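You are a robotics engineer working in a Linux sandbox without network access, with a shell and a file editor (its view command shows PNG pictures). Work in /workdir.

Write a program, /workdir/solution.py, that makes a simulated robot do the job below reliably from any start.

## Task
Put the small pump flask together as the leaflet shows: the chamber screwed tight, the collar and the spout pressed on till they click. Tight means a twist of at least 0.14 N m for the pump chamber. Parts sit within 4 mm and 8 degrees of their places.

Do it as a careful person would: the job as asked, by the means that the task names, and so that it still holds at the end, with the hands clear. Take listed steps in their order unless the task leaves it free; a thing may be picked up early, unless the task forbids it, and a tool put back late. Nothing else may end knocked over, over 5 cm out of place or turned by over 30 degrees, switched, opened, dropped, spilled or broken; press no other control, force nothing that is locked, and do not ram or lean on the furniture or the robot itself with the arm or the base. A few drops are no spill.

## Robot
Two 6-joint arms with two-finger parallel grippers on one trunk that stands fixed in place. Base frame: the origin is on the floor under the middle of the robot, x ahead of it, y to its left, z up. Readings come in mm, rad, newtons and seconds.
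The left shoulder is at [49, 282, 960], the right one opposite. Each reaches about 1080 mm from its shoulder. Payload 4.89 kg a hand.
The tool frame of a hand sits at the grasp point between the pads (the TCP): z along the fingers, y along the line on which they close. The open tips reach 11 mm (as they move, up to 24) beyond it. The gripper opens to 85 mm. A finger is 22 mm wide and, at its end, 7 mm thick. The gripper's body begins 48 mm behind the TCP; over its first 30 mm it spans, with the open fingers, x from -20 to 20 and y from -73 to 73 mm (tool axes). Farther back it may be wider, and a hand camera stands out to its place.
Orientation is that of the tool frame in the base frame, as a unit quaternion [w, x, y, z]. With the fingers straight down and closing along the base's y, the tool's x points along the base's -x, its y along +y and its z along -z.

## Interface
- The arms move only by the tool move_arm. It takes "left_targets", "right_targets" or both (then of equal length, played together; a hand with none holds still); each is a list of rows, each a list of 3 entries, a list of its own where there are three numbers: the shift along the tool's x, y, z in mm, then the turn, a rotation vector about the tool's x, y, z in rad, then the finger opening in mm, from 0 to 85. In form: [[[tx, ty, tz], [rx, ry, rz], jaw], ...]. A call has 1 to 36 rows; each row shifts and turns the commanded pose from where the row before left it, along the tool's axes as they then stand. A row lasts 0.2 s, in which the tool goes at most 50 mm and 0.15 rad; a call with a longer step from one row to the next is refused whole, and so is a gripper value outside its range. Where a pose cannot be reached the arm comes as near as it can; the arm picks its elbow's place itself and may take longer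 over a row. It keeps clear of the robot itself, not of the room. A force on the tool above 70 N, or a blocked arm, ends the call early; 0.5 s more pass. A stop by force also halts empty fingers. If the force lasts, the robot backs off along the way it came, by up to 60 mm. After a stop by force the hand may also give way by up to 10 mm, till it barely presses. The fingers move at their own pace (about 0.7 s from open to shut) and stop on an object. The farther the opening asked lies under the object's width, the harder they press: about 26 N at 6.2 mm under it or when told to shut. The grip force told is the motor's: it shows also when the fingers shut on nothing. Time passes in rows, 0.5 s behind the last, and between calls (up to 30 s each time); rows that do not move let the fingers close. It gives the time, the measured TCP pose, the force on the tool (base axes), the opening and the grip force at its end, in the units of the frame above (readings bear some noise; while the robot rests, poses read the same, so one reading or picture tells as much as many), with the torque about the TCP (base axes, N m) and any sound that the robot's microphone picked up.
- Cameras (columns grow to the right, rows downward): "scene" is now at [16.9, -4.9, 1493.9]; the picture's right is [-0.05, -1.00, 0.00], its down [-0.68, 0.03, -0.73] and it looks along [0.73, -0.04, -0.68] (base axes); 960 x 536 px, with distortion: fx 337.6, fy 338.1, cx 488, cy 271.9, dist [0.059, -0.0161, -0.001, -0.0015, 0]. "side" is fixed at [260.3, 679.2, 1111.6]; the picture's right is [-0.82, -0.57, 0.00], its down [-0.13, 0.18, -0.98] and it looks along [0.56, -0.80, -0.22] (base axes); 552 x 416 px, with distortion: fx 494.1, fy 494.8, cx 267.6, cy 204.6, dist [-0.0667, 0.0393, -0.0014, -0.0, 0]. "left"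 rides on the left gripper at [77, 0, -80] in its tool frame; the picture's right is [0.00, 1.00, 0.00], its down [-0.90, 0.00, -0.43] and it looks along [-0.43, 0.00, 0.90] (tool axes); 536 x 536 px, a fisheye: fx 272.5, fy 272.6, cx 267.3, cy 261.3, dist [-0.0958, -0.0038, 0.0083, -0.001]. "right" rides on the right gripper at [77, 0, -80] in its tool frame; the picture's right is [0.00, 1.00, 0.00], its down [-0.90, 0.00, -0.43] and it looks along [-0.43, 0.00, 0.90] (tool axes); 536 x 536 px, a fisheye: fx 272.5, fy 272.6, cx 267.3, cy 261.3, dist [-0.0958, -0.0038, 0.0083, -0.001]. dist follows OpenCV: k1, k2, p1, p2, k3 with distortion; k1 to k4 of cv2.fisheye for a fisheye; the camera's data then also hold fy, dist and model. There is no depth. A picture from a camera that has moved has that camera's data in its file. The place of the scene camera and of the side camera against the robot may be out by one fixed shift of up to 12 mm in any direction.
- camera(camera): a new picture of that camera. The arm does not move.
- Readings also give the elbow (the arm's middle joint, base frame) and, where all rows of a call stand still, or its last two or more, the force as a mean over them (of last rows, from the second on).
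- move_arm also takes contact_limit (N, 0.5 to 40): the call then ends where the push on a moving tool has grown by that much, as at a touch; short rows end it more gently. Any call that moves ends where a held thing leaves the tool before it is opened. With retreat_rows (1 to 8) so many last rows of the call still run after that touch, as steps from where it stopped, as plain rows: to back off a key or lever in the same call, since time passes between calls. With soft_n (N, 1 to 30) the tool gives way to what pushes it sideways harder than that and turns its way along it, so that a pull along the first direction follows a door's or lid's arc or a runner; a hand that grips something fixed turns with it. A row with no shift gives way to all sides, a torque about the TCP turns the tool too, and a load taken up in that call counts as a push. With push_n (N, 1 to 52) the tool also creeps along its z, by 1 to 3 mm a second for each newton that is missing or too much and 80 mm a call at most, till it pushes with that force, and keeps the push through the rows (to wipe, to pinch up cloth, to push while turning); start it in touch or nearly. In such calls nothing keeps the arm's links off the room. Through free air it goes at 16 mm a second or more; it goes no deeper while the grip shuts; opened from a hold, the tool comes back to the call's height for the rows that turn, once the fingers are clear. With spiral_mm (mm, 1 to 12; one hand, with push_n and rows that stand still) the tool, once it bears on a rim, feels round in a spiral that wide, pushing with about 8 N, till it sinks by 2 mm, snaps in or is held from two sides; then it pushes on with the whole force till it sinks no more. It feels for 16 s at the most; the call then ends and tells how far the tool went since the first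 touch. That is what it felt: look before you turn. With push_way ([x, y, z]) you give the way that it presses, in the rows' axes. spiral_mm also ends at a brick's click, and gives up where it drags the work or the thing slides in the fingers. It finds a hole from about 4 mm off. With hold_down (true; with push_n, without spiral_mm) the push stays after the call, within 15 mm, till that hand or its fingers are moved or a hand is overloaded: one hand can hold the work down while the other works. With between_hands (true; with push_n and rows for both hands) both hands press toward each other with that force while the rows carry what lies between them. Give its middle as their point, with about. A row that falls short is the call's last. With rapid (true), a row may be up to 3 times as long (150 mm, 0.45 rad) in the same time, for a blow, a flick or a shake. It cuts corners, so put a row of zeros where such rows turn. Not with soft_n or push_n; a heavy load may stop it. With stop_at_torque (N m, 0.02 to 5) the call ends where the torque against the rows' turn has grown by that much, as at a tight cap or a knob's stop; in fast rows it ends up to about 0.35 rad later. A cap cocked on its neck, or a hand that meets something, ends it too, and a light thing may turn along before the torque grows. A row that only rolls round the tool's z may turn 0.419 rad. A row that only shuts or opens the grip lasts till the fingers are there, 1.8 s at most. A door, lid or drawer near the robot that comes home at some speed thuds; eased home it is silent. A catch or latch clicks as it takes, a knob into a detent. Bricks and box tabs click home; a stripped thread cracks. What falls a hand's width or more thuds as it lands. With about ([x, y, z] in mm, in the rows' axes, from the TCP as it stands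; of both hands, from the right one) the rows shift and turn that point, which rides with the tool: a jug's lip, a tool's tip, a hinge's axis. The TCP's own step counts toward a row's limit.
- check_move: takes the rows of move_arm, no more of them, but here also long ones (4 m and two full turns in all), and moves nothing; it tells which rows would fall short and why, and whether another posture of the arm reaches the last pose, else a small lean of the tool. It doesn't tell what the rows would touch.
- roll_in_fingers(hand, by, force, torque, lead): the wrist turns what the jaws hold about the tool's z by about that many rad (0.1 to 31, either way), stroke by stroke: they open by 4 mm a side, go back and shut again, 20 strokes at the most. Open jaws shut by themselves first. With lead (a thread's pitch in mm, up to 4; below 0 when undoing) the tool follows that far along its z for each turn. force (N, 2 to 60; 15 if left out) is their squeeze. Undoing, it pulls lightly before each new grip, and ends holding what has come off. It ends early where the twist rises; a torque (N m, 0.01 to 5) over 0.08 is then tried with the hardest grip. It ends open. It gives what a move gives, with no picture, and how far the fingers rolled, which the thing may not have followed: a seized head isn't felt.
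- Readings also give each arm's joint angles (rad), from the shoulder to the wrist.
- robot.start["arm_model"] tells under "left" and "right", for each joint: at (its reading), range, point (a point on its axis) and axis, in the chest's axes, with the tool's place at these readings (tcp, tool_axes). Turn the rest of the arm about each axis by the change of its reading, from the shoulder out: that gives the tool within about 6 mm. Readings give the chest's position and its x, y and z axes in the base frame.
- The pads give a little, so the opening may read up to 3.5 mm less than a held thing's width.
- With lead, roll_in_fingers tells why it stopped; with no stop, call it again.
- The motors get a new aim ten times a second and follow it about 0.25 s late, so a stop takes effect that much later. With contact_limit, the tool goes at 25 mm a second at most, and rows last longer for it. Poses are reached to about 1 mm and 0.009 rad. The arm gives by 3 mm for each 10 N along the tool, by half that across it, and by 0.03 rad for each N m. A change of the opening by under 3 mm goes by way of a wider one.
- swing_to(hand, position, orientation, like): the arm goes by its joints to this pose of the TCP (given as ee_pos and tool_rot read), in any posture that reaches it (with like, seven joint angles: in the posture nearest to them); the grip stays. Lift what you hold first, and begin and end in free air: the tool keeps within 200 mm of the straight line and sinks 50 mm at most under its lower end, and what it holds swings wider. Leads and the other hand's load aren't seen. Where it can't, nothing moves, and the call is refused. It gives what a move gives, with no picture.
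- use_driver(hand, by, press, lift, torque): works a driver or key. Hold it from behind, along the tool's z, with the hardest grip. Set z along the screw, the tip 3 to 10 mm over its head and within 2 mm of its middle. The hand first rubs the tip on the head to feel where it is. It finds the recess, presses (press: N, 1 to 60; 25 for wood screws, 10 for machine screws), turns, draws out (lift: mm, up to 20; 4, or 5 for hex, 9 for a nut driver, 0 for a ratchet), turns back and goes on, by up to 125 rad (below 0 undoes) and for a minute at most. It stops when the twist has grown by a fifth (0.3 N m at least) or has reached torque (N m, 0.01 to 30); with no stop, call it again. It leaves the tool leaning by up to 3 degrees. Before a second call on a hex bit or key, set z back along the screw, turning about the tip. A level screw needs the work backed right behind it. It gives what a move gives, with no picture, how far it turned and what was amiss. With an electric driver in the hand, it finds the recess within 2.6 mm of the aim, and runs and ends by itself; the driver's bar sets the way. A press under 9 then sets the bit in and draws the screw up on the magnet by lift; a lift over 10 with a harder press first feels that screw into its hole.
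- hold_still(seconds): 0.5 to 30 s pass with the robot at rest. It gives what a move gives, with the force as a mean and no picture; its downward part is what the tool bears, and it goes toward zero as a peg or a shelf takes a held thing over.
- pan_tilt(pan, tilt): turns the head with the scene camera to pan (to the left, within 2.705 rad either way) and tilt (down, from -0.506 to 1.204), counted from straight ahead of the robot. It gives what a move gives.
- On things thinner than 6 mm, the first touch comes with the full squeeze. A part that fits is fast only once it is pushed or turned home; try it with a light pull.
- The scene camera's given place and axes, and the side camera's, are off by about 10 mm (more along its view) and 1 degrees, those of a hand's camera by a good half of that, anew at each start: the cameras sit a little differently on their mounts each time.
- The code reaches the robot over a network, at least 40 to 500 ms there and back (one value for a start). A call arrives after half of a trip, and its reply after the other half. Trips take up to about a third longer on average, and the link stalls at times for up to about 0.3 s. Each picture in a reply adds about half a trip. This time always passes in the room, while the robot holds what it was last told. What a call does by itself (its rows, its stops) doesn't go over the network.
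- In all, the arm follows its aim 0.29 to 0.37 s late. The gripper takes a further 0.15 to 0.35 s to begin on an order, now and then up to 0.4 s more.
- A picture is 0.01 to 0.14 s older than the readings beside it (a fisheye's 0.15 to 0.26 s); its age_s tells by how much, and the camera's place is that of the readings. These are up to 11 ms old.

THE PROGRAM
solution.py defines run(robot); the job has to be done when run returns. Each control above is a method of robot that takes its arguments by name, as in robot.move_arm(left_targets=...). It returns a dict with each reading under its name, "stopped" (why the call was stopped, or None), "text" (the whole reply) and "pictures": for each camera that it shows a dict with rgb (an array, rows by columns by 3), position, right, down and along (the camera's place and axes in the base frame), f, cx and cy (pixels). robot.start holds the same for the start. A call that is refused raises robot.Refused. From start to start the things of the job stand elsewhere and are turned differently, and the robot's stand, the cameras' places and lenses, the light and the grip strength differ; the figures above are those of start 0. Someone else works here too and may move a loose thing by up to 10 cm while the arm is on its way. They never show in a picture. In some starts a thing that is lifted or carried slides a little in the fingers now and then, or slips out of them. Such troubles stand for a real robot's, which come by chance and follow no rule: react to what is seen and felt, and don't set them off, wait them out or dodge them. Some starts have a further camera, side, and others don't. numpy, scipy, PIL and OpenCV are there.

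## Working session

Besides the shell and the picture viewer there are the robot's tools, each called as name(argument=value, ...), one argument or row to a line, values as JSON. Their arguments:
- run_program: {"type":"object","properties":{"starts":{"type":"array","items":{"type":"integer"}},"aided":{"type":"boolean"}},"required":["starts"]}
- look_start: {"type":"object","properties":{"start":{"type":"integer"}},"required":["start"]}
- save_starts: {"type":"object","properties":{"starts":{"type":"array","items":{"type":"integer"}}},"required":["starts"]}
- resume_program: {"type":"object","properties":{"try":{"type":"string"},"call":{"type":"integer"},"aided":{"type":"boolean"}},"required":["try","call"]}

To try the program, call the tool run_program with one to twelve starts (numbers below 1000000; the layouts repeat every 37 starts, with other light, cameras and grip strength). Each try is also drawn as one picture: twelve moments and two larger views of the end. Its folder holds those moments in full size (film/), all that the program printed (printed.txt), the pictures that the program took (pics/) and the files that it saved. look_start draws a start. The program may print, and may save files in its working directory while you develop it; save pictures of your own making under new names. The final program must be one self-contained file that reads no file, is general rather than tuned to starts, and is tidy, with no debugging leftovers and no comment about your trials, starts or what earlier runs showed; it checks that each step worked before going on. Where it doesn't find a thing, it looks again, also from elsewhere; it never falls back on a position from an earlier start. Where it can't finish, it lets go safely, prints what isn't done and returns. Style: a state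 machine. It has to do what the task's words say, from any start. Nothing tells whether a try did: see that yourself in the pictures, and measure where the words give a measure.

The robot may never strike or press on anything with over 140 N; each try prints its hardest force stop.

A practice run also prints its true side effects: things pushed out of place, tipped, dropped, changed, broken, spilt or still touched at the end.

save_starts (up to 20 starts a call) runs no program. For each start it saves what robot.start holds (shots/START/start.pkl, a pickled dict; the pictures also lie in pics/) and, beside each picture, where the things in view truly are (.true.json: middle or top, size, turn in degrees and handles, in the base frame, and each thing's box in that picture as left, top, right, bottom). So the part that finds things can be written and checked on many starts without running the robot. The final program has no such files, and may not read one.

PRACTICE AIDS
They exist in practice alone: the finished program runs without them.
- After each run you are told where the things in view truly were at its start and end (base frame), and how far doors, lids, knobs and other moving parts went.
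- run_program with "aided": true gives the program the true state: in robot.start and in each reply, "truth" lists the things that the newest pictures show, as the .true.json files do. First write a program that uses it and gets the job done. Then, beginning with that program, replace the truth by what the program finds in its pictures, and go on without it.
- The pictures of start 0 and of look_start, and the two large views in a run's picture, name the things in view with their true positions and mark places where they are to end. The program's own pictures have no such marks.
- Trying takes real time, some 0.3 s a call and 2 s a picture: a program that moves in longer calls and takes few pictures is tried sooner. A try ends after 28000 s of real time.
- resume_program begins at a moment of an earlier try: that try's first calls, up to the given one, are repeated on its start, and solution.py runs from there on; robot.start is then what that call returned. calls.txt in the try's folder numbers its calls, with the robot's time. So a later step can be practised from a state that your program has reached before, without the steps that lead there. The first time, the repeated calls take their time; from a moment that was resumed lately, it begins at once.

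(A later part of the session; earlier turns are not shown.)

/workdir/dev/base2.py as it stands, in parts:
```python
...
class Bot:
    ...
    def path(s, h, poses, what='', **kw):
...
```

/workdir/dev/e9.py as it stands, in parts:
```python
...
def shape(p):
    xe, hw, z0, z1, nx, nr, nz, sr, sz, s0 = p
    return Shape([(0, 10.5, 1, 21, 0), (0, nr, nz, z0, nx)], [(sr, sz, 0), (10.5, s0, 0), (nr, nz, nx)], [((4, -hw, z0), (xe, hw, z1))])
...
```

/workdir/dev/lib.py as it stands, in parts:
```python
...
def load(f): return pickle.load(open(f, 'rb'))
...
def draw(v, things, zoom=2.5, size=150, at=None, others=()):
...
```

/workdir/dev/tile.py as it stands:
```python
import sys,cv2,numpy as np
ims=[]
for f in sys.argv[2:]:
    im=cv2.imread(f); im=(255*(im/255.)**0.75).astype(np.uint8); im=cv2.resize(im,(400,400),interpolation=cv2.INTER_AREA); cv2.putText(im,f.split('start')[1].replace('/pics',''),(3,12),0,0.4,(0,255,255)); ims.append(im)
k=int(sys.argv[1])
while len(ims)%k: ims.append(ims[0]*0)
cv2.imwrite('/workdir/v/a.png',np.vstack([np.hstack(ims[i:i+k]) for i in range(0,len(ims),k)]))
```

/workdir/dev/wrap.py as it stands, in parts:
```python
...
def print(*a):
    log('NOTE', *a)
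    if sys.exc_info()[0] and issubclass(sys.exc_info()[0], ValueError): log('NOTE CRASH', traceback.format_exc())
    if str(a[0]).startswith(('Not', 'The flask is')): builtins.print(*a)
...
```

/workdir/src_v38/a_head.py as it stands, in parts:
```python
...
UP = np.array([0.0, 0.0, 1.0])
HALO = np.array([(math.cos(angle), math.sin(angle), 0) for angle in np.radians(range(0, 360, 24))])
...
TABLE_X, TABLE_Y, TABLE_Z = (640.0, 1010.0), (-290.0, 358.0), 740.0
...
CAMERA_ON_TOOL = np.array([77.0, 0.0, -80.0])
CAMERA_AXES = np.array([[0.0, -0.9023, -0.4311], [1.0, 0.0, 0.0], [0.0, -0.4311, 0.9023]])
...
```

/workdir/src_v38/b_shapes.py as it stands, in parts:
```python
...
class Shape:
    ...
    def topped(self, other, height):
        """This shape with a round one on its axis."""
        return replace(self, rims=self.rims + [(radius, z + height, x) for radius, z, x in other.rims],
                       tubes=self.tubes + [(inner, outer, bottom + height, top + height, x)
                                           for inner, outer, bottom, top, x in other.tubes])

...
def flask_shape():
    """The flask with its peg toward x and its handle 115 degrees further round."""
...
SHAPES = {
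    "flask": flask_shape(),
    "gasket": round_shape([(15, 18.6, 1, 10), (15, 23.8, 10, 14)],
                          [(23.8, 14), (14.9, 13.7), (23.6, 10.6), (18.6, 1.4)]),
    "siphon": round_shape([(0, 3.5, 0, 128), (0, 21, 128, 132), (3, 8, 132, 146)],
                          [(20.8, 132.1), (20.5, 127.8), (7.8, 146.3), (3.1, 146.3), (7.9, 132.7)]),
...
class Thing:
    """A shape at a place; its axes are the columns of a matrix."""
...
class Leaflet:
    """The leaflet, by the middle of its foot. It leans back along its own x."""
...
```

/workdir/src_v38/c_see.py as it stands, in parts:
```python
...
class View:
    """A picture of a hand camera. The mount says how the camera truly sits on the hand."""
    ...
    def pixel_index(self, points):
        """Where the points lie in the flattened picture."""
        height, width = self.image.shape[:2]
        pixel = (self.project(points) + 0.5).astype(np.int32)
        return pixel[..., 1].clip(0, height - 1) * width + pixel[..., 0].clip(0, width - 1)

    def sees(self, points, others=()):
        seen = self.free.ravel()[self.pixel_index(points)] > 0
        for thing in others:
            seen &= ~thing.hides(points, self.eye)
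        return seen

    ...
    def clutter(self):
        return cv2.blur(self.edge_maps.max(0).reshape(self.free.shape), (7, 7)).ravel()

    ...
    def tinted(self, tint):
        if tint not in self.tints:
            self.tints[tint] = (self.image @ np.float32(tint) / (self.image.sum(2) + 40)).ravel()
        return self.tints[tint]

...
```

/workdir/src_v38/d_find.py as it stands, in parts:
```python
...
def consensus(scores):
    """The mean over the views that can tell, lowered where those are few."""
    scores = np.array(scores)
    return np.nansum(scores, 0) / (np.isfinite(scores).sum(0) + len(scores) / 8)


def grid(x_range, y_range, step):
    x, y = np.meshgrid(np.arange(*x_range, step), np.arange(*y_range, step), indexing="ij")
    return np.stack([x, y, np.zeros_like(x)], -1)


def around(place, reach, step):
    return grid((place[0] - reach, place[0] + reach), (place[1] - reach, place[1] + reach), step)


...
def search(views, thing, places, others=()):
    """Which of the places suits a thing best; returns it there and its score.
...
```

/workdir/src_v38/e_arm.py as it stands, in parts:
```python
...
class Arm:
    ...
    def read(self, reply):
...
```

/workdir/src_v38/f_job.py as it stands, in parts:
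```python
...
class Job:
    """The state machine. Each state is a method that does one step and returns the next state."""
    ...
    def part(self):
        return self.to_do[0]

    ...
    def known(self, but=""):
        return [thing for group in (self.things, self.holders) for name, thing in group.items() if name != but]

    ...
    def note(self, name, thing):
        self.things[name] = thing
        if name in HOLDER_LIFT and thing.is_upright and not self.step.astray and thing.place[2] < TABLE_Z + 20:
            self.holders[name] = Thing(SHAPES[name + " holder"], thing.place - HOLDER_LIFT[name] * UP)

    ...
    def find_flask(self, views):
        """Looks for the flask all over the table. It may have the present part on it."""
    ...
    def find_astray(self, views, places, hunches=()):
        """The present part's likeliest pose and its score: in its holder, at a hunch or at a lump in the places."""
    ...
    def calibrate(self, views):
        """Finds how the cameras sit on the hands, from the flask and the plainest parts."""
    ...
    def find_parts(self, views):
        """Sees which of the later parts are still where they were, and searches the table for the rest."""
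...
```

View /workdir/v/a.png

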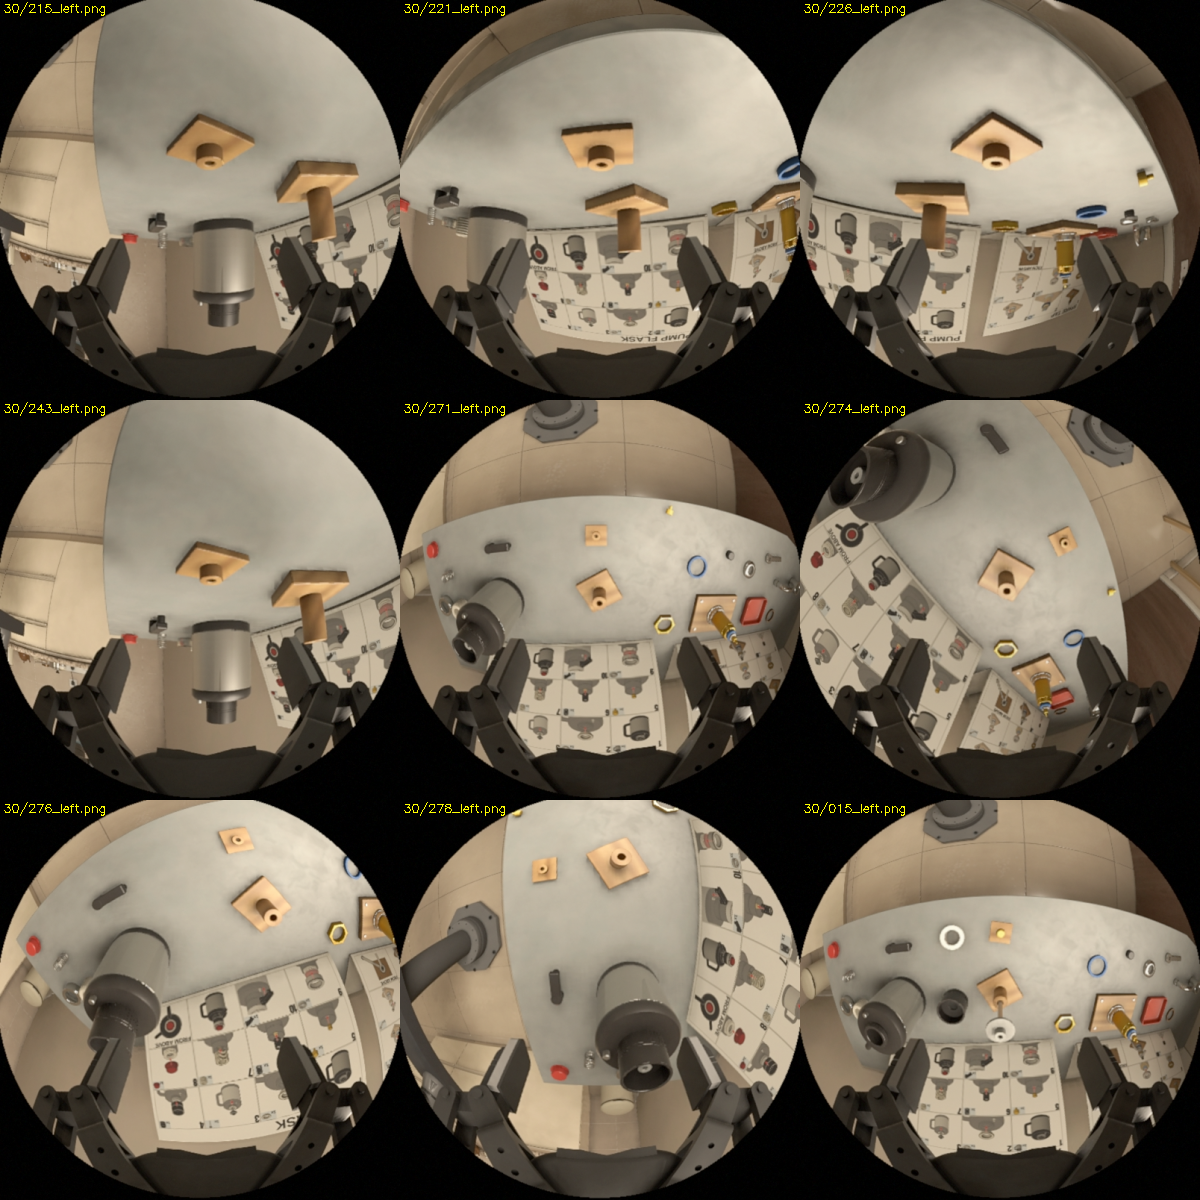

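```bash
cd /workdir && export OMP_NUM_THREADS=1 && sed -n 135,272p src/b_shapes.py && cat > dev/rp.py <<'P'
exec(open('/workdir/dev/lib.py').read())
for f in ('e_arm','f_job'): exec(compile(open(f'/workdir/src/{f}.py').read(), f, 'exec'))
import json
def pv(f, mount=np.zeros(6), opening=85):
    p=json.load(open(f[:-4]+'.json')); p['rgb']=cv2.imread(f)[:,:,::-1].copy()
    st=np.array([p['right'],p['down'],p['along']]).T; A=Rotation.from_matrix(st@CAMERA_AXES.T).as_matrix()
    v=View(p,np.array(p['position'])-A@CAMERA_ON_TOOL,opening,mount); v.name=f; v.hand='left' if 'left' in f else 'right'; return v
class Fake:
    class Refused(Exception): pass
    start={f'{h}_{k}':v for h in ('left','right') for k,v in dict(tool_rot=[0,0,1,0],ee_pos=[0,0,0],ft_force=[0,0,0],torque=[0,0,0],gripper_width=85).items()}
def pics(run): return [f for f in sorted(glob.glob(f'/workdir/runs/{run}/pics/*.png')) if not os.path.basename(f).startswith('000')]
def first(run):
    j=Job(Fake); c=f'/workdir/v/first_{run}.pk'
    if not os.path.exists(c):
        V=[pv(f) for f in pics(run)[:8]]
        j.calibrate({j.arms[0]:V[:4],j.arms[1]:V[4:]}); j.find_flask(V); j.find_parts(V)
        pickle.dump(([a.mount for a in j.arms],{n:(t.place,t.axes) for n,t in j.things.items()},(j.leaflet.place,j.leaflet.axes)),open(c,'wb'))
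    m,T,L=load(c)
    for a,x in zip(j.arms,m): a.mount=x
    for n,t in T.items(): j.note(n,Thing(SHAPES[n],*t))
    j.leaflet=Leaflet(*L)
    j.view=lambda k,o=85:[pv(f,m['left' in f],o) for f in pics(run) if int(os.path.basename(f)[:3])==k][0]
    j.first=[pv(f,m['left' in f]) for f in pics(run)[:8]]
    return j
def advance(j,name):
    while j.part.name!=name:
        p=j.to_do.pop(0); j.flask_shape=j.flask_shape.topped(SHAPES[p.name],p.seat); j.things.pop(p.name)
    j.things['flask'].shape=j.flask_shape
P
cat > dev/e94.py <<'P'
exec(open('/workdir/dev/rp.py').read())
from multiprocessing import Pool
def one(c):
    run,name,groups=c; j=first(run); advance(j,name); j.things.pop(name); j.step.astray=True; out=[]; ims=[]
    for g in groups:
        V=[j.view(k) for k in g]; spot=V[0].tcp*(1,1,0)
        f,s=j.find_astray(V,around(spot,120,4),[spot])
        out.append(f'{run} {g} spot {spot} found {f.heart} ax {f.axes[:,2]} score {s:.2f} tint {[round(float(v.tinted(SHAPES["valve"].tint)[v.pixel_index(f.heart+3*HALO)].mean()),2) for v in V]}')
        ims.append(draw(V[1],[f],2,100))
    return out,ims
C=[('038_start30','valve',[(215,221,226),(243,249,254),(283,288,293),(322,327,332)]),('038_start29','valve',[(211,216,222),(249,254,258),(269,273,278),(296,302,307),(335,341,346),(353,358,363)]),('038_start28','spring',[(244,248,253),(280,283,288),(315,319,323),(349,353,358),(385,388,393),(419,422,427),(453,457,461),(466,471,475)])]
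with Pool(2) as P: R=P.map(one,C,1)
for o,_ in R: print(*o,sep='\n')
ims=sum([i for _,i in R],[])
cv2.imwrite('v/a.png',np.vstack([np.hstack(ims[i:i+6]) for i in range(0,18,6)]))
P
nproc; time PYTHONPATH=dev python dev/e94.py
```

```text
    def hides(self, points, eye):
        return self.shape.hides(self.own(points), self.own(eye))

    def outline(self, eye, spacing):
        points, along = self.shape.outline(self.own(eye), spacing)
        return self.place + points @ self.axes.T, along @ self.axes.T

    def moved(self, shift, turn=(0, 0, 0), pivot=None):
        pivot, rotation = self.place if pivot is None else pivot, turned(turn)
        return Thing(self.shape, pivot + shift + rotation @ (self.place - pivot), rotation @ self.axes)

    def carried(self, place, axes):
        """The same thing, where its own place and axes were given in a frame with these."""
        return Thing(self.shape, place + axes @ self.place, axes @ self.axes)

    @property
    def yaw(self):
        return bearing(self.axes[:, 0])

    @property
    def is_upright(self):
        return self.axes[2, 2] > 0.95

    @property
    def spins(self):
        """Whether it looks the same however it is turned on the table."""
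        return self.shape.is_round and abs(self.axes[2, 2]) > 0.95

    @property
    def heart(self):
        """The middle of its widest part."""
        _, _, bottom, top, _ = max(self.shape.tubes, key=lambda tube: tube[1])
        return self.place + (bottom + top) / 2 * self.axes[:, 2]

    @property
    def end_for_end(self):
        return self.moved(0, 180 * self.axes[:, 0], self.place + self.shape.height / 2 * self.axes[:, 2])

    def lying(self, spot):
        """The same thing, moved to rest on the table with its heart over a spot."""
        lean = math.hypot(*self.axes[2, :2])
        ends = [(radius, z, x) for _, radius, *heights, x in self.shape.tubes for z in heights] + self.shape.rims
        lowest = 0.0 if self.is_upright else min(self.axes[2] @ (x, 0, z) - lean * radius for radius, z, x in ends)
        return self.moved((*(spot - self.heart)[:2], TABLE_Z - lowest - self.place[2]))

    def differs(self, other, distance=5, angle=10):
        """Whether the two are farther apart than this; a round thing may turn about its axis."""
        alike = (self.axes * other.axes).sum(0)[2 if self.shape.is_round else 0:]
        return np.linalg.norm(self.heart - other.heart) > distance or alike.min() < math.cos(math.radians(angle))

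    def reaches_into(self, other):
        """Whether its rims lie partly inside the body of another thing, which stands upright."""
        rims = np.vstack([(x, 0, z) + radius * HALO for radius, z, x in self.shape.rims])
        return gaps(self.place + rims @ self.axes.T, Thing(other.shape.core, other.place)).min() < -3

    def seen_from(self, place, axes):
        """The same thing in the frame of a tool that has this pose."""
        return self.carried(-place @ axes, axes.T)

    def tool_for(self, goal):
        """For a thing in a tool's frame: the tool's pose that brings it to the goal."""
        axes = goal.axes @ self.axes.T
        return goal.place - axes @ self.place, axes

    @cached_property
    def footprint(self):
        """Upright cylinders that hold the thing, as rows of x, y, radius and top."""
        lean = math.sqrt(max(0.0, 1 - self.axes[2, 2] ** 2))
        strands = [((x, 0, bottom), (x, 0, top), radius, lean * radius)
                   for _, radius, bottom, top, x in self.shape.tubes]
        strands += [((x0 + y, 0, z), (x1 - y, 0, z), y, lean * y) for (x0, _, _), (x1, y, z) in self.shape.boxes]
        strands += [(start, end, radius, radius) for start, end, radius in self.shape.rods]
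        rows = []
        for *ends, radius, rise in strands:
            start, end = self.place + np.array(ends) @ self.axes.T
            count = 2 + int(math.dist(start[:2], end[:2]) / 8)
            rows += [(x, y, radius, z + rise) for x, y, z in np.linspace(start, end, count)]
        return np.array(rows)

    @property
    def top(self):
        return self.footprint[:, 3].max()


@dataclass
class Leaflet:
    """The leaflet, by the middle of its foot. It leans back along its own x."""
    place: np.ndarray
    axes: np.ndarray
    HALF_WIDTH, SLOPE = 211.0, 0.33

    def gaps(self, points):
        """How far each point stays before or beside it."""
        back, aside, height = ((points - self.place) @ self.axes).T
        return np.maximum(self.SLOPE * height.clip(0) - back, np.abs(aside) - self.HALF_WIDTH)

    def outline(self):
        """Points on its foot and the lower part of its sides, and the edges' directions there."""
        corners = np.array([(self.SLOPE * height, side * self.HALF_WIDTH, height)
                            for side, height in ((-1, 160), (-1, 0), (1, 0), (1, 160))]) @ self.axes.T
        points = self.place + np.linspace(corners[:-1], corners[1:], 14).reshape(-1, 3)
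        return points, np.tile(np.diff(corners, axis=0), (14, 1)) / 100


def gripper_boxes(opening):
    """The gripper's body, links and fingers as boxes in the tool's axes."""
    inside, tip = opening / 2, tip_reach(opening)
    boxes = [((-21, -max(55, inside + 31), -78), (21, max(55, inside + 31), -46))]
    for x, width, front in ((11.5, 8.5, tip + 0.5), (11.5, 15, tip - 16), (16, 32, tip - 36)):
        boxes += [((-x, inside, -48), (x, inside + width, front)),
                  ((-x, -inside - width, -48), (x, -inside, front))]
    return boxes


@lru_cache
def hand_points(opening):
    """Points all over the gripper, its camera and the wrist, in the tool's axes."""
    knuckle = 63.5 + 10 * opening / WIDE_OPEN
    boxes = [*gripper_boxes(opening), ((-14, -knuckle, -98), (14, knuckle, -46)), ((20, -25, -105), (100, 25, -62))]
    wrist = [(37 + depth / 10) * HALO - depth * UP for depth in range(80, 340, 20)]
    return np.vstack([*(lattice(low, high, 5) for low, high in boxes), *wrist])


def lattice(low, high, count):
    return np.stack(np.meshgrid(*np.linspace(low, high, count).T), -1).reshape(-1, 3)


def gaps(points, thing):
    """How far each point stays from a thing when it comes straight down to where it is."""
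    x, y, radius, top = thing.footprint.T
    return np.maximum(np.hypot(points[:, :1] - x, points[:, 1:2] - y) - radius, points[:, 2:] - top).min(1)


def crowding(points, things):
    """A cost that grows as the points come within 15 mm of the things."""
    nearest = [gaps(points[points[:, 2] < thing.top + 15], thing).min(initial=15) for thing in things]
    return sum((15 - gap) ** 2 + 40 * max(4 - gap, 0) for gap in nearest)
1Traceback (most recent call last):
  File "/workdir/dev/e94.py", line 1, in <module>
    exec(open('/workdir/dev/rp.py').read())
    ~~~~^^^^^^^^^^^^^^^^^^^^^^^^^^^^^^^^^^^
  File "<string>", line 1, in <module>
  File "<string>", line 3, in <module>
  File "a_head", line 13, in <module>
    for o,_ in R: print(*o,sep='\n')
    ^^^^^^^^^^
ModuleNotFoundError: No module named 'cv2'

real	0m0.056s
user	0m0.041s
sys	0m0.011s
```

View /workdir/v/a.png

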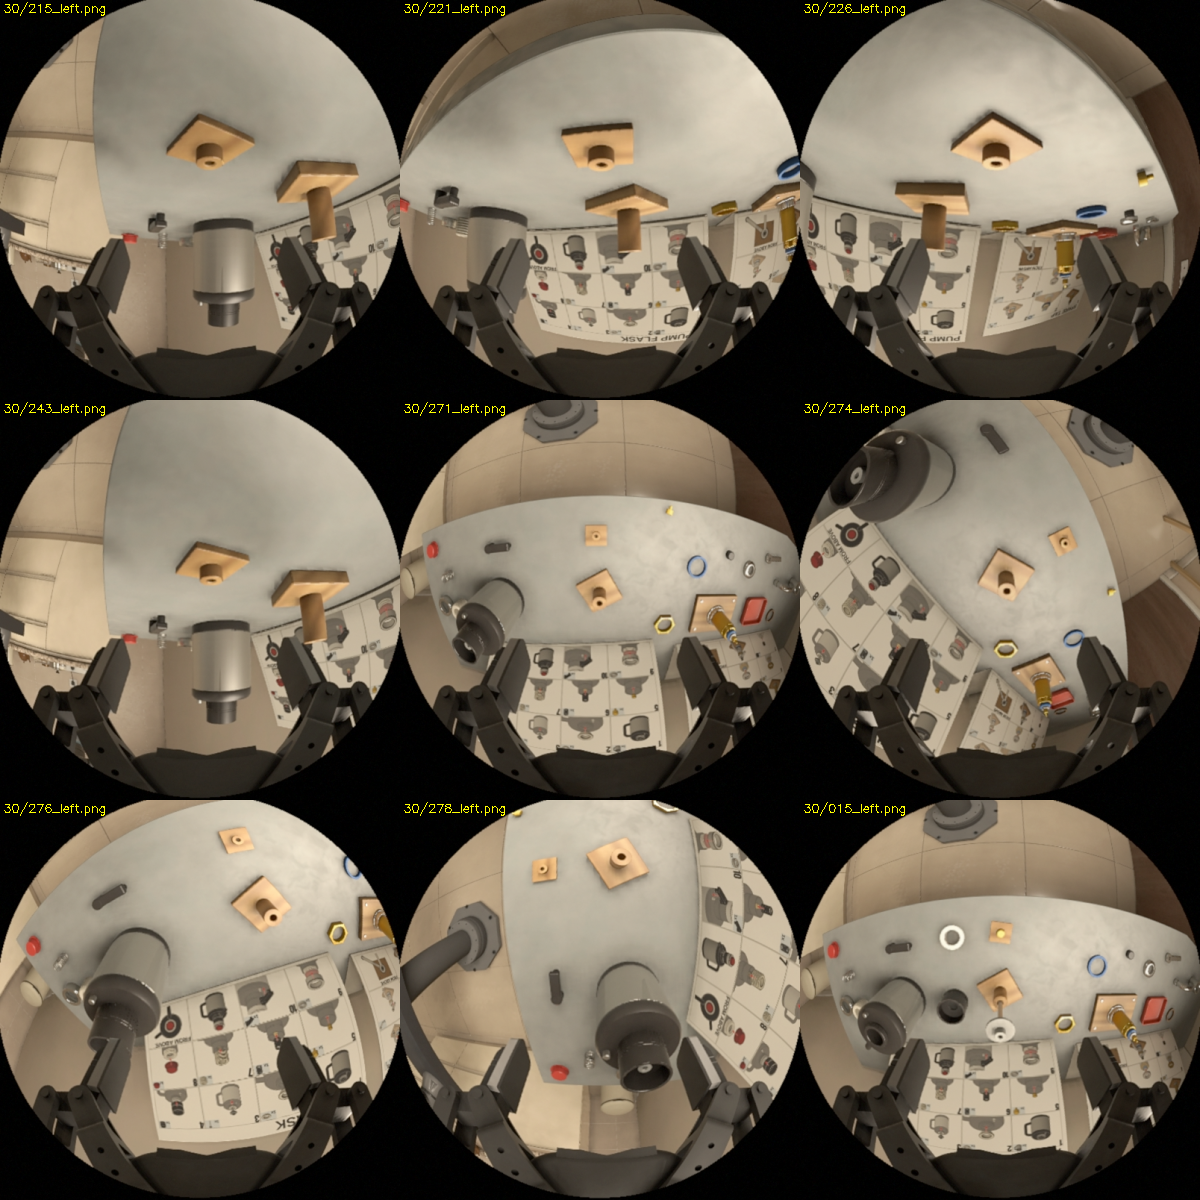

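```bash
cd /workdir && export OMP_NUM_THREADS=1 && time python dev/e94.py; grep -h -A12 "== examine valve" runs/0[23]*/log.txt | grep -B4 "TRUE" | grep -v "^--" | cut -c1-170 | tail -50
```

```text
038_start30 (215, 221, 226) spot [712.89 236.47   0.  ] found [699.41 222.81 746.8 ] ax [-0.07 -1.    0.  ] score 0.31 tint [0.13, 0.14, 0.1]
038_start30 (243, 249, 254) spot [704.68 250.12   0.  ] found [705.37 213.22 746.8 ] ax [ 0.05 -1.    0.  ] score 0.34 tint [0.14, 0.14, 0.12]
038_start30 (283, 288, 293) spot [722.45 223.68   0.  ] found [705.38 241.79 746.8 ] ax [0.09 1.   0.  ] score 0.29 tint [0.12, 0.13, 0.09]
038_start30 (322, 327, 332) spot [721.76 228.68   0.  ] found [704.85 231.43 746.8 ] ax [ 0.09 -1.    0.  ] score 0.30 tint [0.12, 0.13, 0.08]
038_start29 (211, 216, 222) spot [766.53 235.93   0.  ] found [755.35 224.67 746.8 ] ax [-0.2  -0.98  0.  ] score 0.15 tint [0.06, 0.08, 0.02]
038_start29 (249, 254, 258) spot [962.14  97.88   0.  ] found [962.41  98.76 746.8 ] ax [-0.44 -0.9   0.  ] score 0.52 tint [0.5, 0.55, 0.43]
038_start29 (269, 273, 278) spot [961.43  97.07   0.  ] found [962.55  98.59 746.8 ] ax [-0.45 -0.89  0.  ] score 0.56 tint [0.52, 0.55, 0.43]
038_start29 (296, 302, 307) spot [732.38 134.3    0.  ] found [764.39 220.37 746.8 ] ax [ 0.98 -0.21  0.  ] score 0.15 tint [0.11, 0.07, 0.03]
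038_start29 (335, 341, 346) spot [776.26 238.63   0.  ] found [755.34 224.86 746.8 ] ax [-0.19 -0.98  0.  ] score 0.15 tint [0.06, 0.08, 0.01]
038_start29 (353, 358, 363) spot [913.23 357.07   0.  ] found [913.82 355.21 746.8 ] ax [ 0.79 -0.62  0.  ] score 0.33 tint [0.2, 0.12, 0.41]
038_start28 (244, 248, 253) spot [846.09 -80.03   0.  ] found [794.47 -30.23 751.8 ] ax [ 0.16 -0.99  0.  ] score 0.11 tint [0.02, 0.01, 0.01]
038_start28 (280, 283, 288) spot [985.46 -84.93   0.  ] found [979.01 -64.09 751.8 ] ax [-0.04  1.    0.  ] score 0.19 tint [0.04, 0.05, 0.05]
038_start28 (315, 319, 323) spot [ 815.99 -164.46    0.  ] found [826.73 -38.64 751.8 ] ax [ 0.84 -0.54  0.  ] score 0.13 tint [0.04, 0.04, 0.02]
038_start28 (349, 353, 358) spot [703.31  16.85   0.  ] found [694.03  22.09 751.8 ] ax [-0.61  0.79  0.  ] score 0.15 tint [0.01, 0.02, -0.0]
038_start28 (385, 388, 393) spot [982.23 -82.63   0.  ] found [986.77 -65.23 751.8 ] ax [ 1.   -0.04  0.  ] score 0.19 tint [0.04, 0.04, 0.06]
038_start28 (419, 422, 427) spot [984.75 -85.93   0.  ] found [985.21 -64.88 751.8 ] ax [ 1.   -0.06  0.  ] score 0.20 tint [0.04, 0.04, 0.06]
038_start28 (453, 457, 461) spot [799.78 -43.26   0.  ] found [718.79  -1.51 751.8 ] ax [-0.62  0.79  0.  ] score 0.23 tint [0.02, 0.02, 0.03]
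038_start28 (466, 471, 475) spot [719.64  -2.95   0.  ] found [697.89  16.32 751.8 ] ax [-0.66  0.75  0.  ] score 0.26 tint [0.03, 0.01, -0.01]
real	0m52.167s
user	1m19.570s
sys	0m0.389s
```

View /workdir/v/a.png

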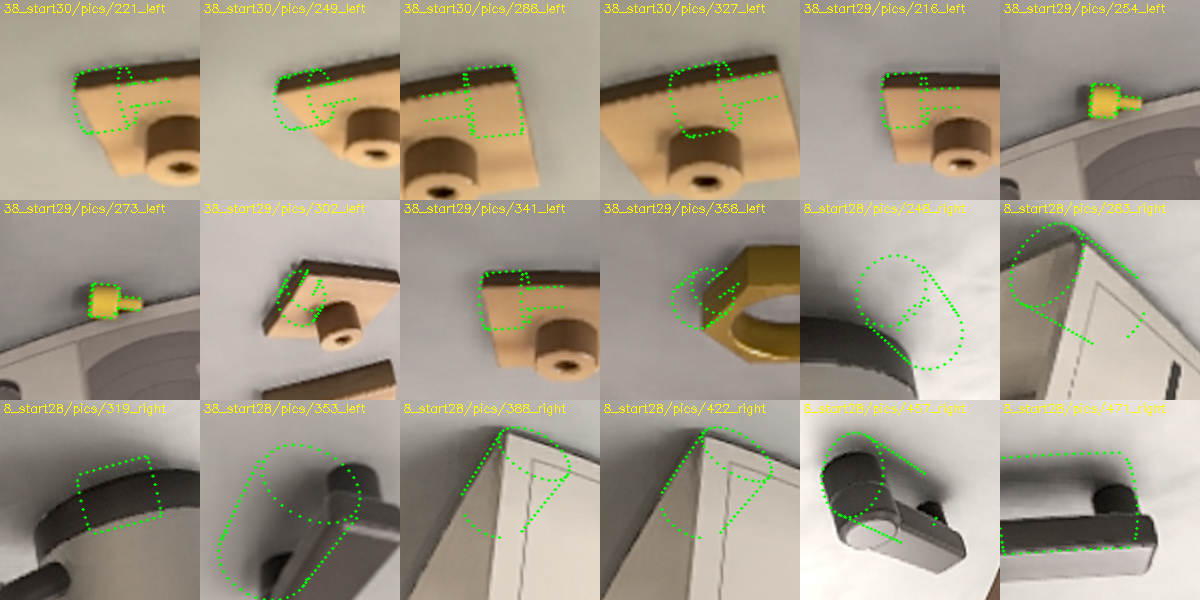

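```bash
cd /workdir && P=runs/038_start29/pics; python dev/tile.py 3 $P/{278,285,296,302,307,312}_left.png; sed -n 220,258p runs/038_start29/calls.txt | tr '\n' ';'; ls runs/038_start29/film; cat $P/285_left.json; echo; grep -h "seek valve\|TRUE\|== examine" runs/0[123]*/log.txt | grep -A5 "== examine valve" | grep -v "^--" | cut -c1-150 | tail -60
```

```text
220 499.0 s move_arm;221 500.3 s move_arm;222 500.4 s camera;223 501.6 s check_move;224 505.2 s move_arm;225 513.1 s move_arm;226 515.5 s move_arm;227 516.8 s move_arm;228 520.8 s move_arm;229 523.3 s move_arm;230 526.4 s move_arm;231 529.4 s move_arm;232 529.4 s camera;233 530.8 s move_arm;234 534.4 s move_arm;235 539.1 s move_arm;236 539.2 s camera;237 541.0 s move_arm;238 544.5 s move_arm;239 545.8 s move_arm;240 545.9 s camera;241 547.1 s check_move;242 552.3 s move_arm;243 560.2 s move_arm;244 562.4 s move_arm;245 565.7 s move_arm;246 567.5 s move_arm;247 567.5 s camera;248 569.7 s move_arm;249 571.5 s move_arm;250 574.0 s move_arm;251 579.4 s move_arm;252 581.2 s move_arm;253 584.9 s move_arm;254 590.2 s move_arm;255 598.2 s move_arm;256 599.3 s move_arm;257 599.4 s camera;258 602.0 s move_arm;00_0s.png
01_65s.png
02_118s.png
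03_154s.png
04_220s.png
05_314s.png
06_438s.png
07_605s.png
08_839s.png
09_987s.png
10_1158s.png
11_1297s.png
{"position": [961.2, 105.5, 879.6], "right": [-0.6593, -0.752, 0.0054], "down": [-0.7279, 0.6363, -0.2556], "along": [0.1886, -0.1725, -0.9668], "f": 272.5, "cx": 267.3, "cy": 261.3, "fy": 272.6, "dist": [-0.0958, -0.0038, 0.0083, -0.001], "model": "fisheye", "age_s": 0.249}
     seek valve 0.53 [669.6 295.7 746.8] y-130 axis [-0.6 -0.8  0. ]
     seek valve 0.51 [661.1 285.6 759. ] y180 axis [ 0. -0. -1.]
   -> flask err [1.2 0.9 0. ] y-1 valve err [-59.4 103.7  -0.2] TRUE [729.0, 192.0, 756.0] tilt 0 cpu 3
== examine siphon @1129
== examine valve @921
     seek valve 0.26 [693.8 202.8 747. ] y0 
     seek valve 0.60 [741.7 261.8 746.8] y128 axis [-0.6  0.8  0. ]
     seek valve 0.50 [732.7 270.2 759. ] y-180 axis [ 0.  0. -1.]
   -> flask err [-0. -0.  0.] y-0 valve err [ 6.7 -7.2  8.8] tilt 90 TRUE [735.0, 269.0, 747.0] tilt 90 cpu 5
== examine siphon @974
== examine valve @195
     seek valve 0.06 [752.7 222.8 747. ] y0 
     seek valve 0.67 [784.1 226.4 746.8] y-99 axis [-0.2 -1.   0. ]
     seek valve 0.42 [782.2 214.8 759. ] y180 axis [ 0. -0. -1.]
   -> flask err [-0.2  0.2  0. ] y0 valve err [2.1 9.4 8.8] tilt 90 TRUE [782.0, 217.0, 747.0] tilt 90 cpu 1
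== examine valve @226
     seek valve 0.06 [741.4 235.5 747. ] y-0 
     seek valve 0.67 [714.4 189.  746.8] y147 axis [-0.8  0.5  0. ]
     seek valve 0.42 [704.4 197.3 759. ] y-180 axis [ 0.  0. -1.]
   -> flask err [-0.2  0.2  0. ] y0 valve err [ 8.4 -5.   9.8] tilt 90 TRUE [706.0, 194.0, 747.0] tilt 90 cpu 1
     seek valve 0.81 [815.1  12.5 907. ] y-172 
== examine valve @265
     seek valve 0.13 [733.6 226.3 747. ] y0 
     seek valve 0.50 [769.8 160.6 746.8] y165 axis [-1.   0.3  0. ]
     seek valve 0.62 [756.3 164.  759. ] y-180 axis [ 0.  0. -1.]
   -> flask err [-0.1 -0.   0. ] y0 valve err [ 0.3  0.  19. ] tilt 180 TRUE [756.0, 164.0, 749.0] tilt 180 cpu 1
     seek valve 0.06 [889.3 -36.3 907. ] y-169 
== examine valve @299
     seek valve 0.13 [733.8 226.8 747. ] y0 
     seek valve 0.48 [762.9 154.  746.8] y123 axis [-0.5  0.8  0. ]
     seek valve 0.73 [756.5 164.  759. ] y-180 axis [ 0.  0. -1.]
   -> flask err [-0.2  0.   0. ] y0 valve err [ 0.5  0.  19. ] tilt 180 TRUE [756.0, 164.0, 749.0] tilt 180 cpu 1
== examine valve @326
     seek valve 0.09 [730.6 228.7 747. ] y-0 
     seek valve 0.78 [691.4 213.4 746.8] y60 axis [0.5 0.9 0. ]
     seek valve 0.46 [696.6 224.6 759. ] y-180 axis [ 0.  0. -1.]
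   -> flask err [-0.2  0.   0. ] y0 valve err [-4.6 -8.6  6.8] tilt 90 TRUE [696.0, 222.0, 747.0] tilt 90 cpu 1
== examine valve @356
     seek valve 0.62 [735.7 220.3 747. ] y0 
     seek valve 0.23 [780.8 208.3 746.8] y167 axis [-1.   0.2  0. ]
     seek valve 0.21 [766.  237.6 759. ] y180 axis [ 0. -0. -1.]
   -> flask err [-0.5  0.   0. ] y0 valve err [-0.3  0.3  0. ] TRUE [736.0, 220.0, 756.0] tilt 0 cpu 1
     seek valve 0.72 [735.2 220.4 747. ] y0 
== examine valve @382
     seek valve 0.58 [737.  220.7 747. ] y-0 
     seek valve 0.24 [772.4 208.9 746.8] y159 axis [-0.9  0.4  0. ]
     seek valve 0.21 [765.7 213.6 759. ] y180 axis [ 0. -0. -1.]
   -> flask err [-0.5  0.   0. ] y0 valve err [-0.  -0.3  0. ] TRUE [737.0, 221.0, 756.0] tilt 0 cpu 1
     seek valve 0.73 [736.6 220.8 747. ] y-0 
== examine valve @293
     seek valve 0.05 [749.7 199.9 747. ] y-0 
     seek valve 0.47 [693.3 252.2 746.8] y126 axis [-0.6  0.8  0. ]
     seek valve 0.61 [686.4 261.7 759. ] y180 axis [ 0. -0. -1.]
   -> flask err [0.1 0.6 0. ] y-0 valve err [ 0.4 -0.3 19. ] tilt 180 TRUE [686.0, 262.0, 749.0] tilt 180 cpu 1
== examine valve @321
     seek valve 0.06 [749.9 200.4 747. ] y0 
     seek valve 0.71 [694.4 258.4 746.8] y52 axis [0.6 0.8 0. ]
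     seek valve 0.47 [701.3 269.6 759. ] y180 axis [ 0. -0. -1.]
   -> flask err [0.1 0.6 0. ] y-0 valve err [-5.6 -7.6  8.8] tilt 90 TRUE [700.0, 266.0, 747.0] tilt 90 cpu 1
== examine siphon @374
```

View /workdir/v/a.png

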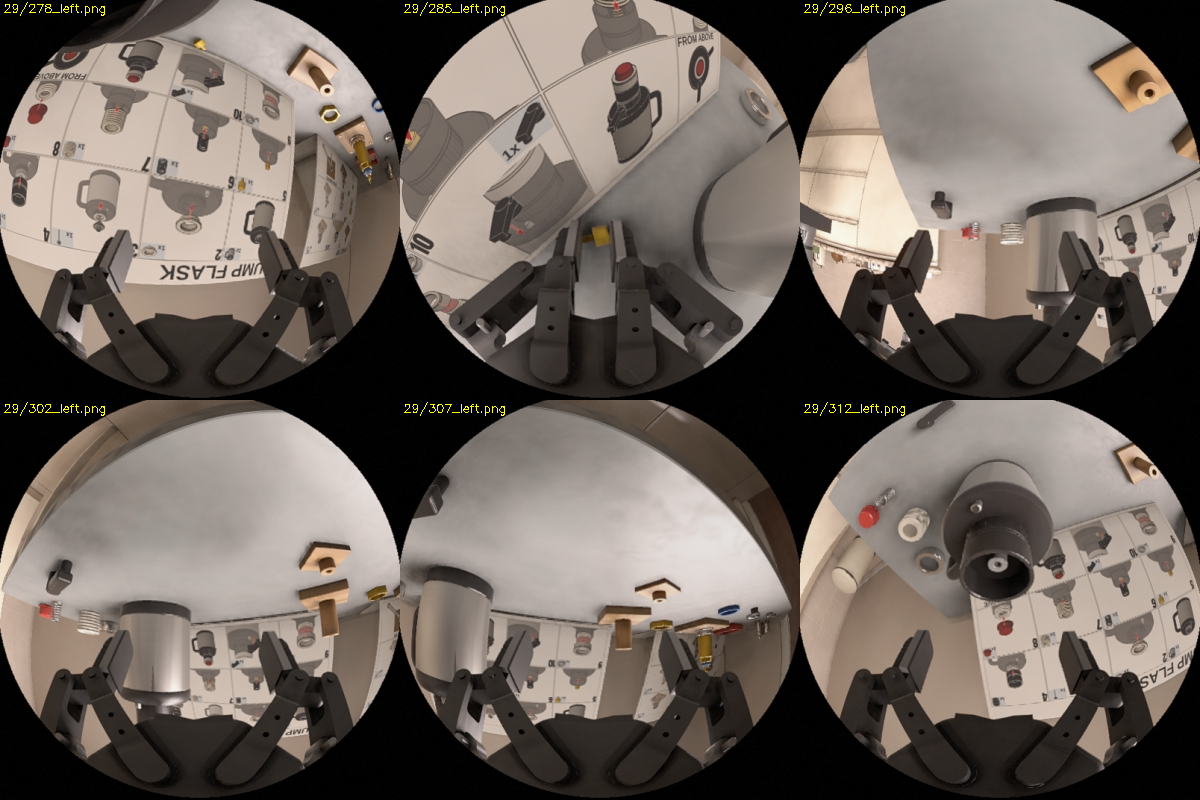

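```bash
cd /workdir && cat > dev/e95.py <<'P'
import glob,re,numpy as np,collections
R=collections.defaultdict(lambda:([],[]))
for f in sorted(glob.glob('runs/0[23]*/log.txt')):
    if int(f[5:8])<24: continue
    for b in open(f).read().split('\n== '):
        if not b.startswith('examine'): continue
        n=b.split()[1]; S=[(float(m[1]),np.array(m[2].split(),float),m[3]) for m in re.finditer(r'seek \w+ ([-\d.]+) \[(.*?)\](.*)',b)]
        t=re.search(r'TRUE \[(.*?)\] tilt (\d+)',b)
        if not S or not t: continue
        s,p,rest=max(S,key=lambda x:x[0]); T=np.array(t[1].split(','),float)
        d=np.linalg.norm((p-T)[:2]); lim={'siphon':85,'chamber':32,'spout':32}.get(n,25)
        R[n][int(d>lim or T[2]<700 or T[2]>860)].append((s,f[5:8]+f[14:-8]))
for n,(a,b) in R.items():
    print(n,'real',len(a),sorted(a)[:6],'median',np.median([x for x,_ in a]) if a else '');print('    false',len(b),sorted(b)[::-1][:9])
P
python dev/e95.py; ls -d runs/0[23]* | sed 's/runs.//' | tr '\n' ' '; ls dev/e[6-9]*.py | tr '\n' ' '; grep -l "find_astray" dev/*.py
```

```text
chamber real 10 [(0.41, '02480'), (0.46, '02480'), (0.47, '02480'), (0.49, '02480'), (0.49, '02493'), (0.49, '036231')] median 0.49
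    false 0 []
bellows real 18 [(0.3, '036229'), (0.32, '036231'), (0.34, '036232'), (0.36, '036233'), (0.38, '02480'), (0.4, '036231')] median 0.425
    false 0 []
plunger real 19 [(0.55, '035200'), (0.62, '035200'), (0.62, '035200'), (0.63, '036229'), (0.64, '036230'), (0.65, '02493')] median 0.66
    false 33 [(0.8, '02480'), (0.11, '037237'), (0.11, '037237'), (0.11, '037237'), (0.1, '035200'), (0.1, '035200'), (0.09, '035224'), (0.08, '035224'), (0.08, '035224')]
spout real 27 [(0.26, '031158'), (0.26, '033185'), (0.27, '032185'), (0.27, '032185'), (0.27, '032185'), (0.28, '032185')] median 0.31
    false 4 [(0.44, '02480'), (0.4, '02480'), (0.38, '02480'), (0.21, '032185')]
siphon real 16 [(0.26, '036230'), (0.29, '02493'), (0.4, '02480'), (0.4, '036231'), (0.41, '036230'), (0.41, '036231')] median 0.425
    false 2 [(0.31, '036230'), (0.23, '036230')]
spring real 17 [(0.18, '037237'), (0.28, '036232'), (0.33, '036233'), (0.34, '029155'), (0.34, '036229'), (0.34, '036233')] median 0.36
    false 3 [(0.19, '036233'), (0.16, '036233'), (0.13, '036233')]
collar real 13 [(0.3, '036230'), (0.31, '031158'), (0.33, '036232'), (0.34, '031158'), (0.34, '036230'), (0.35, '030158')] median 0.35
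    false 33 [(0.58, '028121'), (0.46, '028121'), (0.45, '028121'), (0.37, '029155'), (0.34, '028121'), (0.31, '028121'), (0.3, '029155'), (0.29, '028121'), (0.28, '028121')]
gasket real 2 [(0.49, '029150'), (0.69, '029150')] median 0.59
    false 0 []
valve real 9 [(0.58, '036230'), (0.61, '036233'), (0.62, '036230'), (0.62, '036230'), (0.67, '032187'), (0.67, '032187')] median 0.67
    false 0 []
020_start16 021_start0 021_start1 021_start10 021_start11 021_start2 021_start3 021_start4 021_start5 021_start6 021_start7 021_start8 021_start9 022_start39 022_start41 022_start43 022_start44 022_start45 022_start46 022_start48 022_start50 022_start52 022_start53 022_start54 022_start56 023_start87 023_start93 024_start80 024_start93 025_start80 026_start80 027_start111 027_start112 027_start113 027_start114 027_start115 027_start116 027_start117 027_start118 027_start119 027_start120 027_start39 027_start44 028_start114 028_start116 028_start121 028_start122 028_start123 028_start124 028_start125 028_start126 028_start127 028_start128 028_start129 028_start43 029_start130 029_start148 029_start149 029_start150 029_start151 029_start152 029_start153 029_start154 029_start155 029_start156 029_start157 029_start158 030_start158 031_start158 032_start159 032_start160 032_start161 032_start162 032_start163 032_start164 032_start165 032_start166 032_start167 032_start185 032_start186 032_start187 033_start185 034_start188 034_start189 034_start190 034_start191 034_start192 034_start193 034_start194 034_start195 034_start196 034_start197 034_start198 034_start199 035_start200 035_start201 035_start202 035_start203 035_start204 035_start222 035_start223 035_start224 035_start225 035_start226 035_start227 035_start228 036_start229 036_start230 036_start231 036_start232 036_start233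 037_start230 037_start231 037_start233 037_start234 037_start235 037_start236 037_start237 037_start238 037_start239 037_start240 037_start241 037_start259 038_start20 038_start21 038_start22 038_start23 038_start24 038_start25 038_start26 038_start27 038_start28 038_start29 038_start30 038_start31 dev/e6.py dev/e60.py dev/e61.py dev/e62.py dev/e63.py dev/e64.py dev/e65.py dev/e66.py dev/e67.py dev/e7.py dev/e70.py dev/e71.py dev/e72.py dev/e73.py dev/e74.py dev/e75.py dev/e76.py dev/e77.py dev/e78.py dev/e8.py dev/e80.py dev/e81.py dev/e82.py dev/e83.py dev/e84.py dev/e85.py dev/e86.py dev/e87.py dev/e88.py dev/e89.py dev/e9.py dev/e90.py dev/e91.py dev/e92.py dev/e93.py dev/e94.py dev/e95.py dev/e65.py
dev/e80.py
dev/e85.py
dev/e87.py
dev/e94.py
dev/final.py
dev/sol_v38.py
dev/wrap.py
```

```bash
cd /workdir && export OMP_NUM_THREADS=1 && cat > dev/e96.py <<'P'
exec(open('/workdir/dev/rp.py').read())
from multiprocessing import Pool
def one(run):
    j=first(run); places=grid((600,1100),(150,750),4); spots=places.reshape(-1,3)+(TABLE_Z+8)*UP; maps=[]
    for view in j.first:
        pixels = view.pixel_index(spots)
        seen = view.sees(spots, j.known()) & (np.linalg.norm(spots - view.eye, axis=1) < 650)
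        seen = cv2.erode(seen.reshape(places.shape[:2]).astype(np.uint8), None).ravel()
        maps.append(np.where(seen, view.clutter[pixels], np.nan))
    odd=consensus(maps).reshape(places.shape[:2]); n=np.isfinite(maps).sum(0).reshape(odd.shape)
    lo=np.nan_to_num(np.fmin.reduce(maps)).reshape(odd.shape)
    im=np.vstack([odd*400,lo*400,n*40]).clip(0,255).astype(np.uint8)
    return cv2.applyColorMap(cv2.resize(im,None,fx=2,fy=2,interpolation=0),cv2.COLORMAP_JET)
with Pool(2) as P: R=P.map(one,['038_start28','038_start29','038_start30','038_start22'])
cv2.imwrite('v/a.png',np.hstack(R))
P
time python dev/e96.py
```

```text
real	0m25.163s
user	0m26.309s
sys	0m0.455s
```

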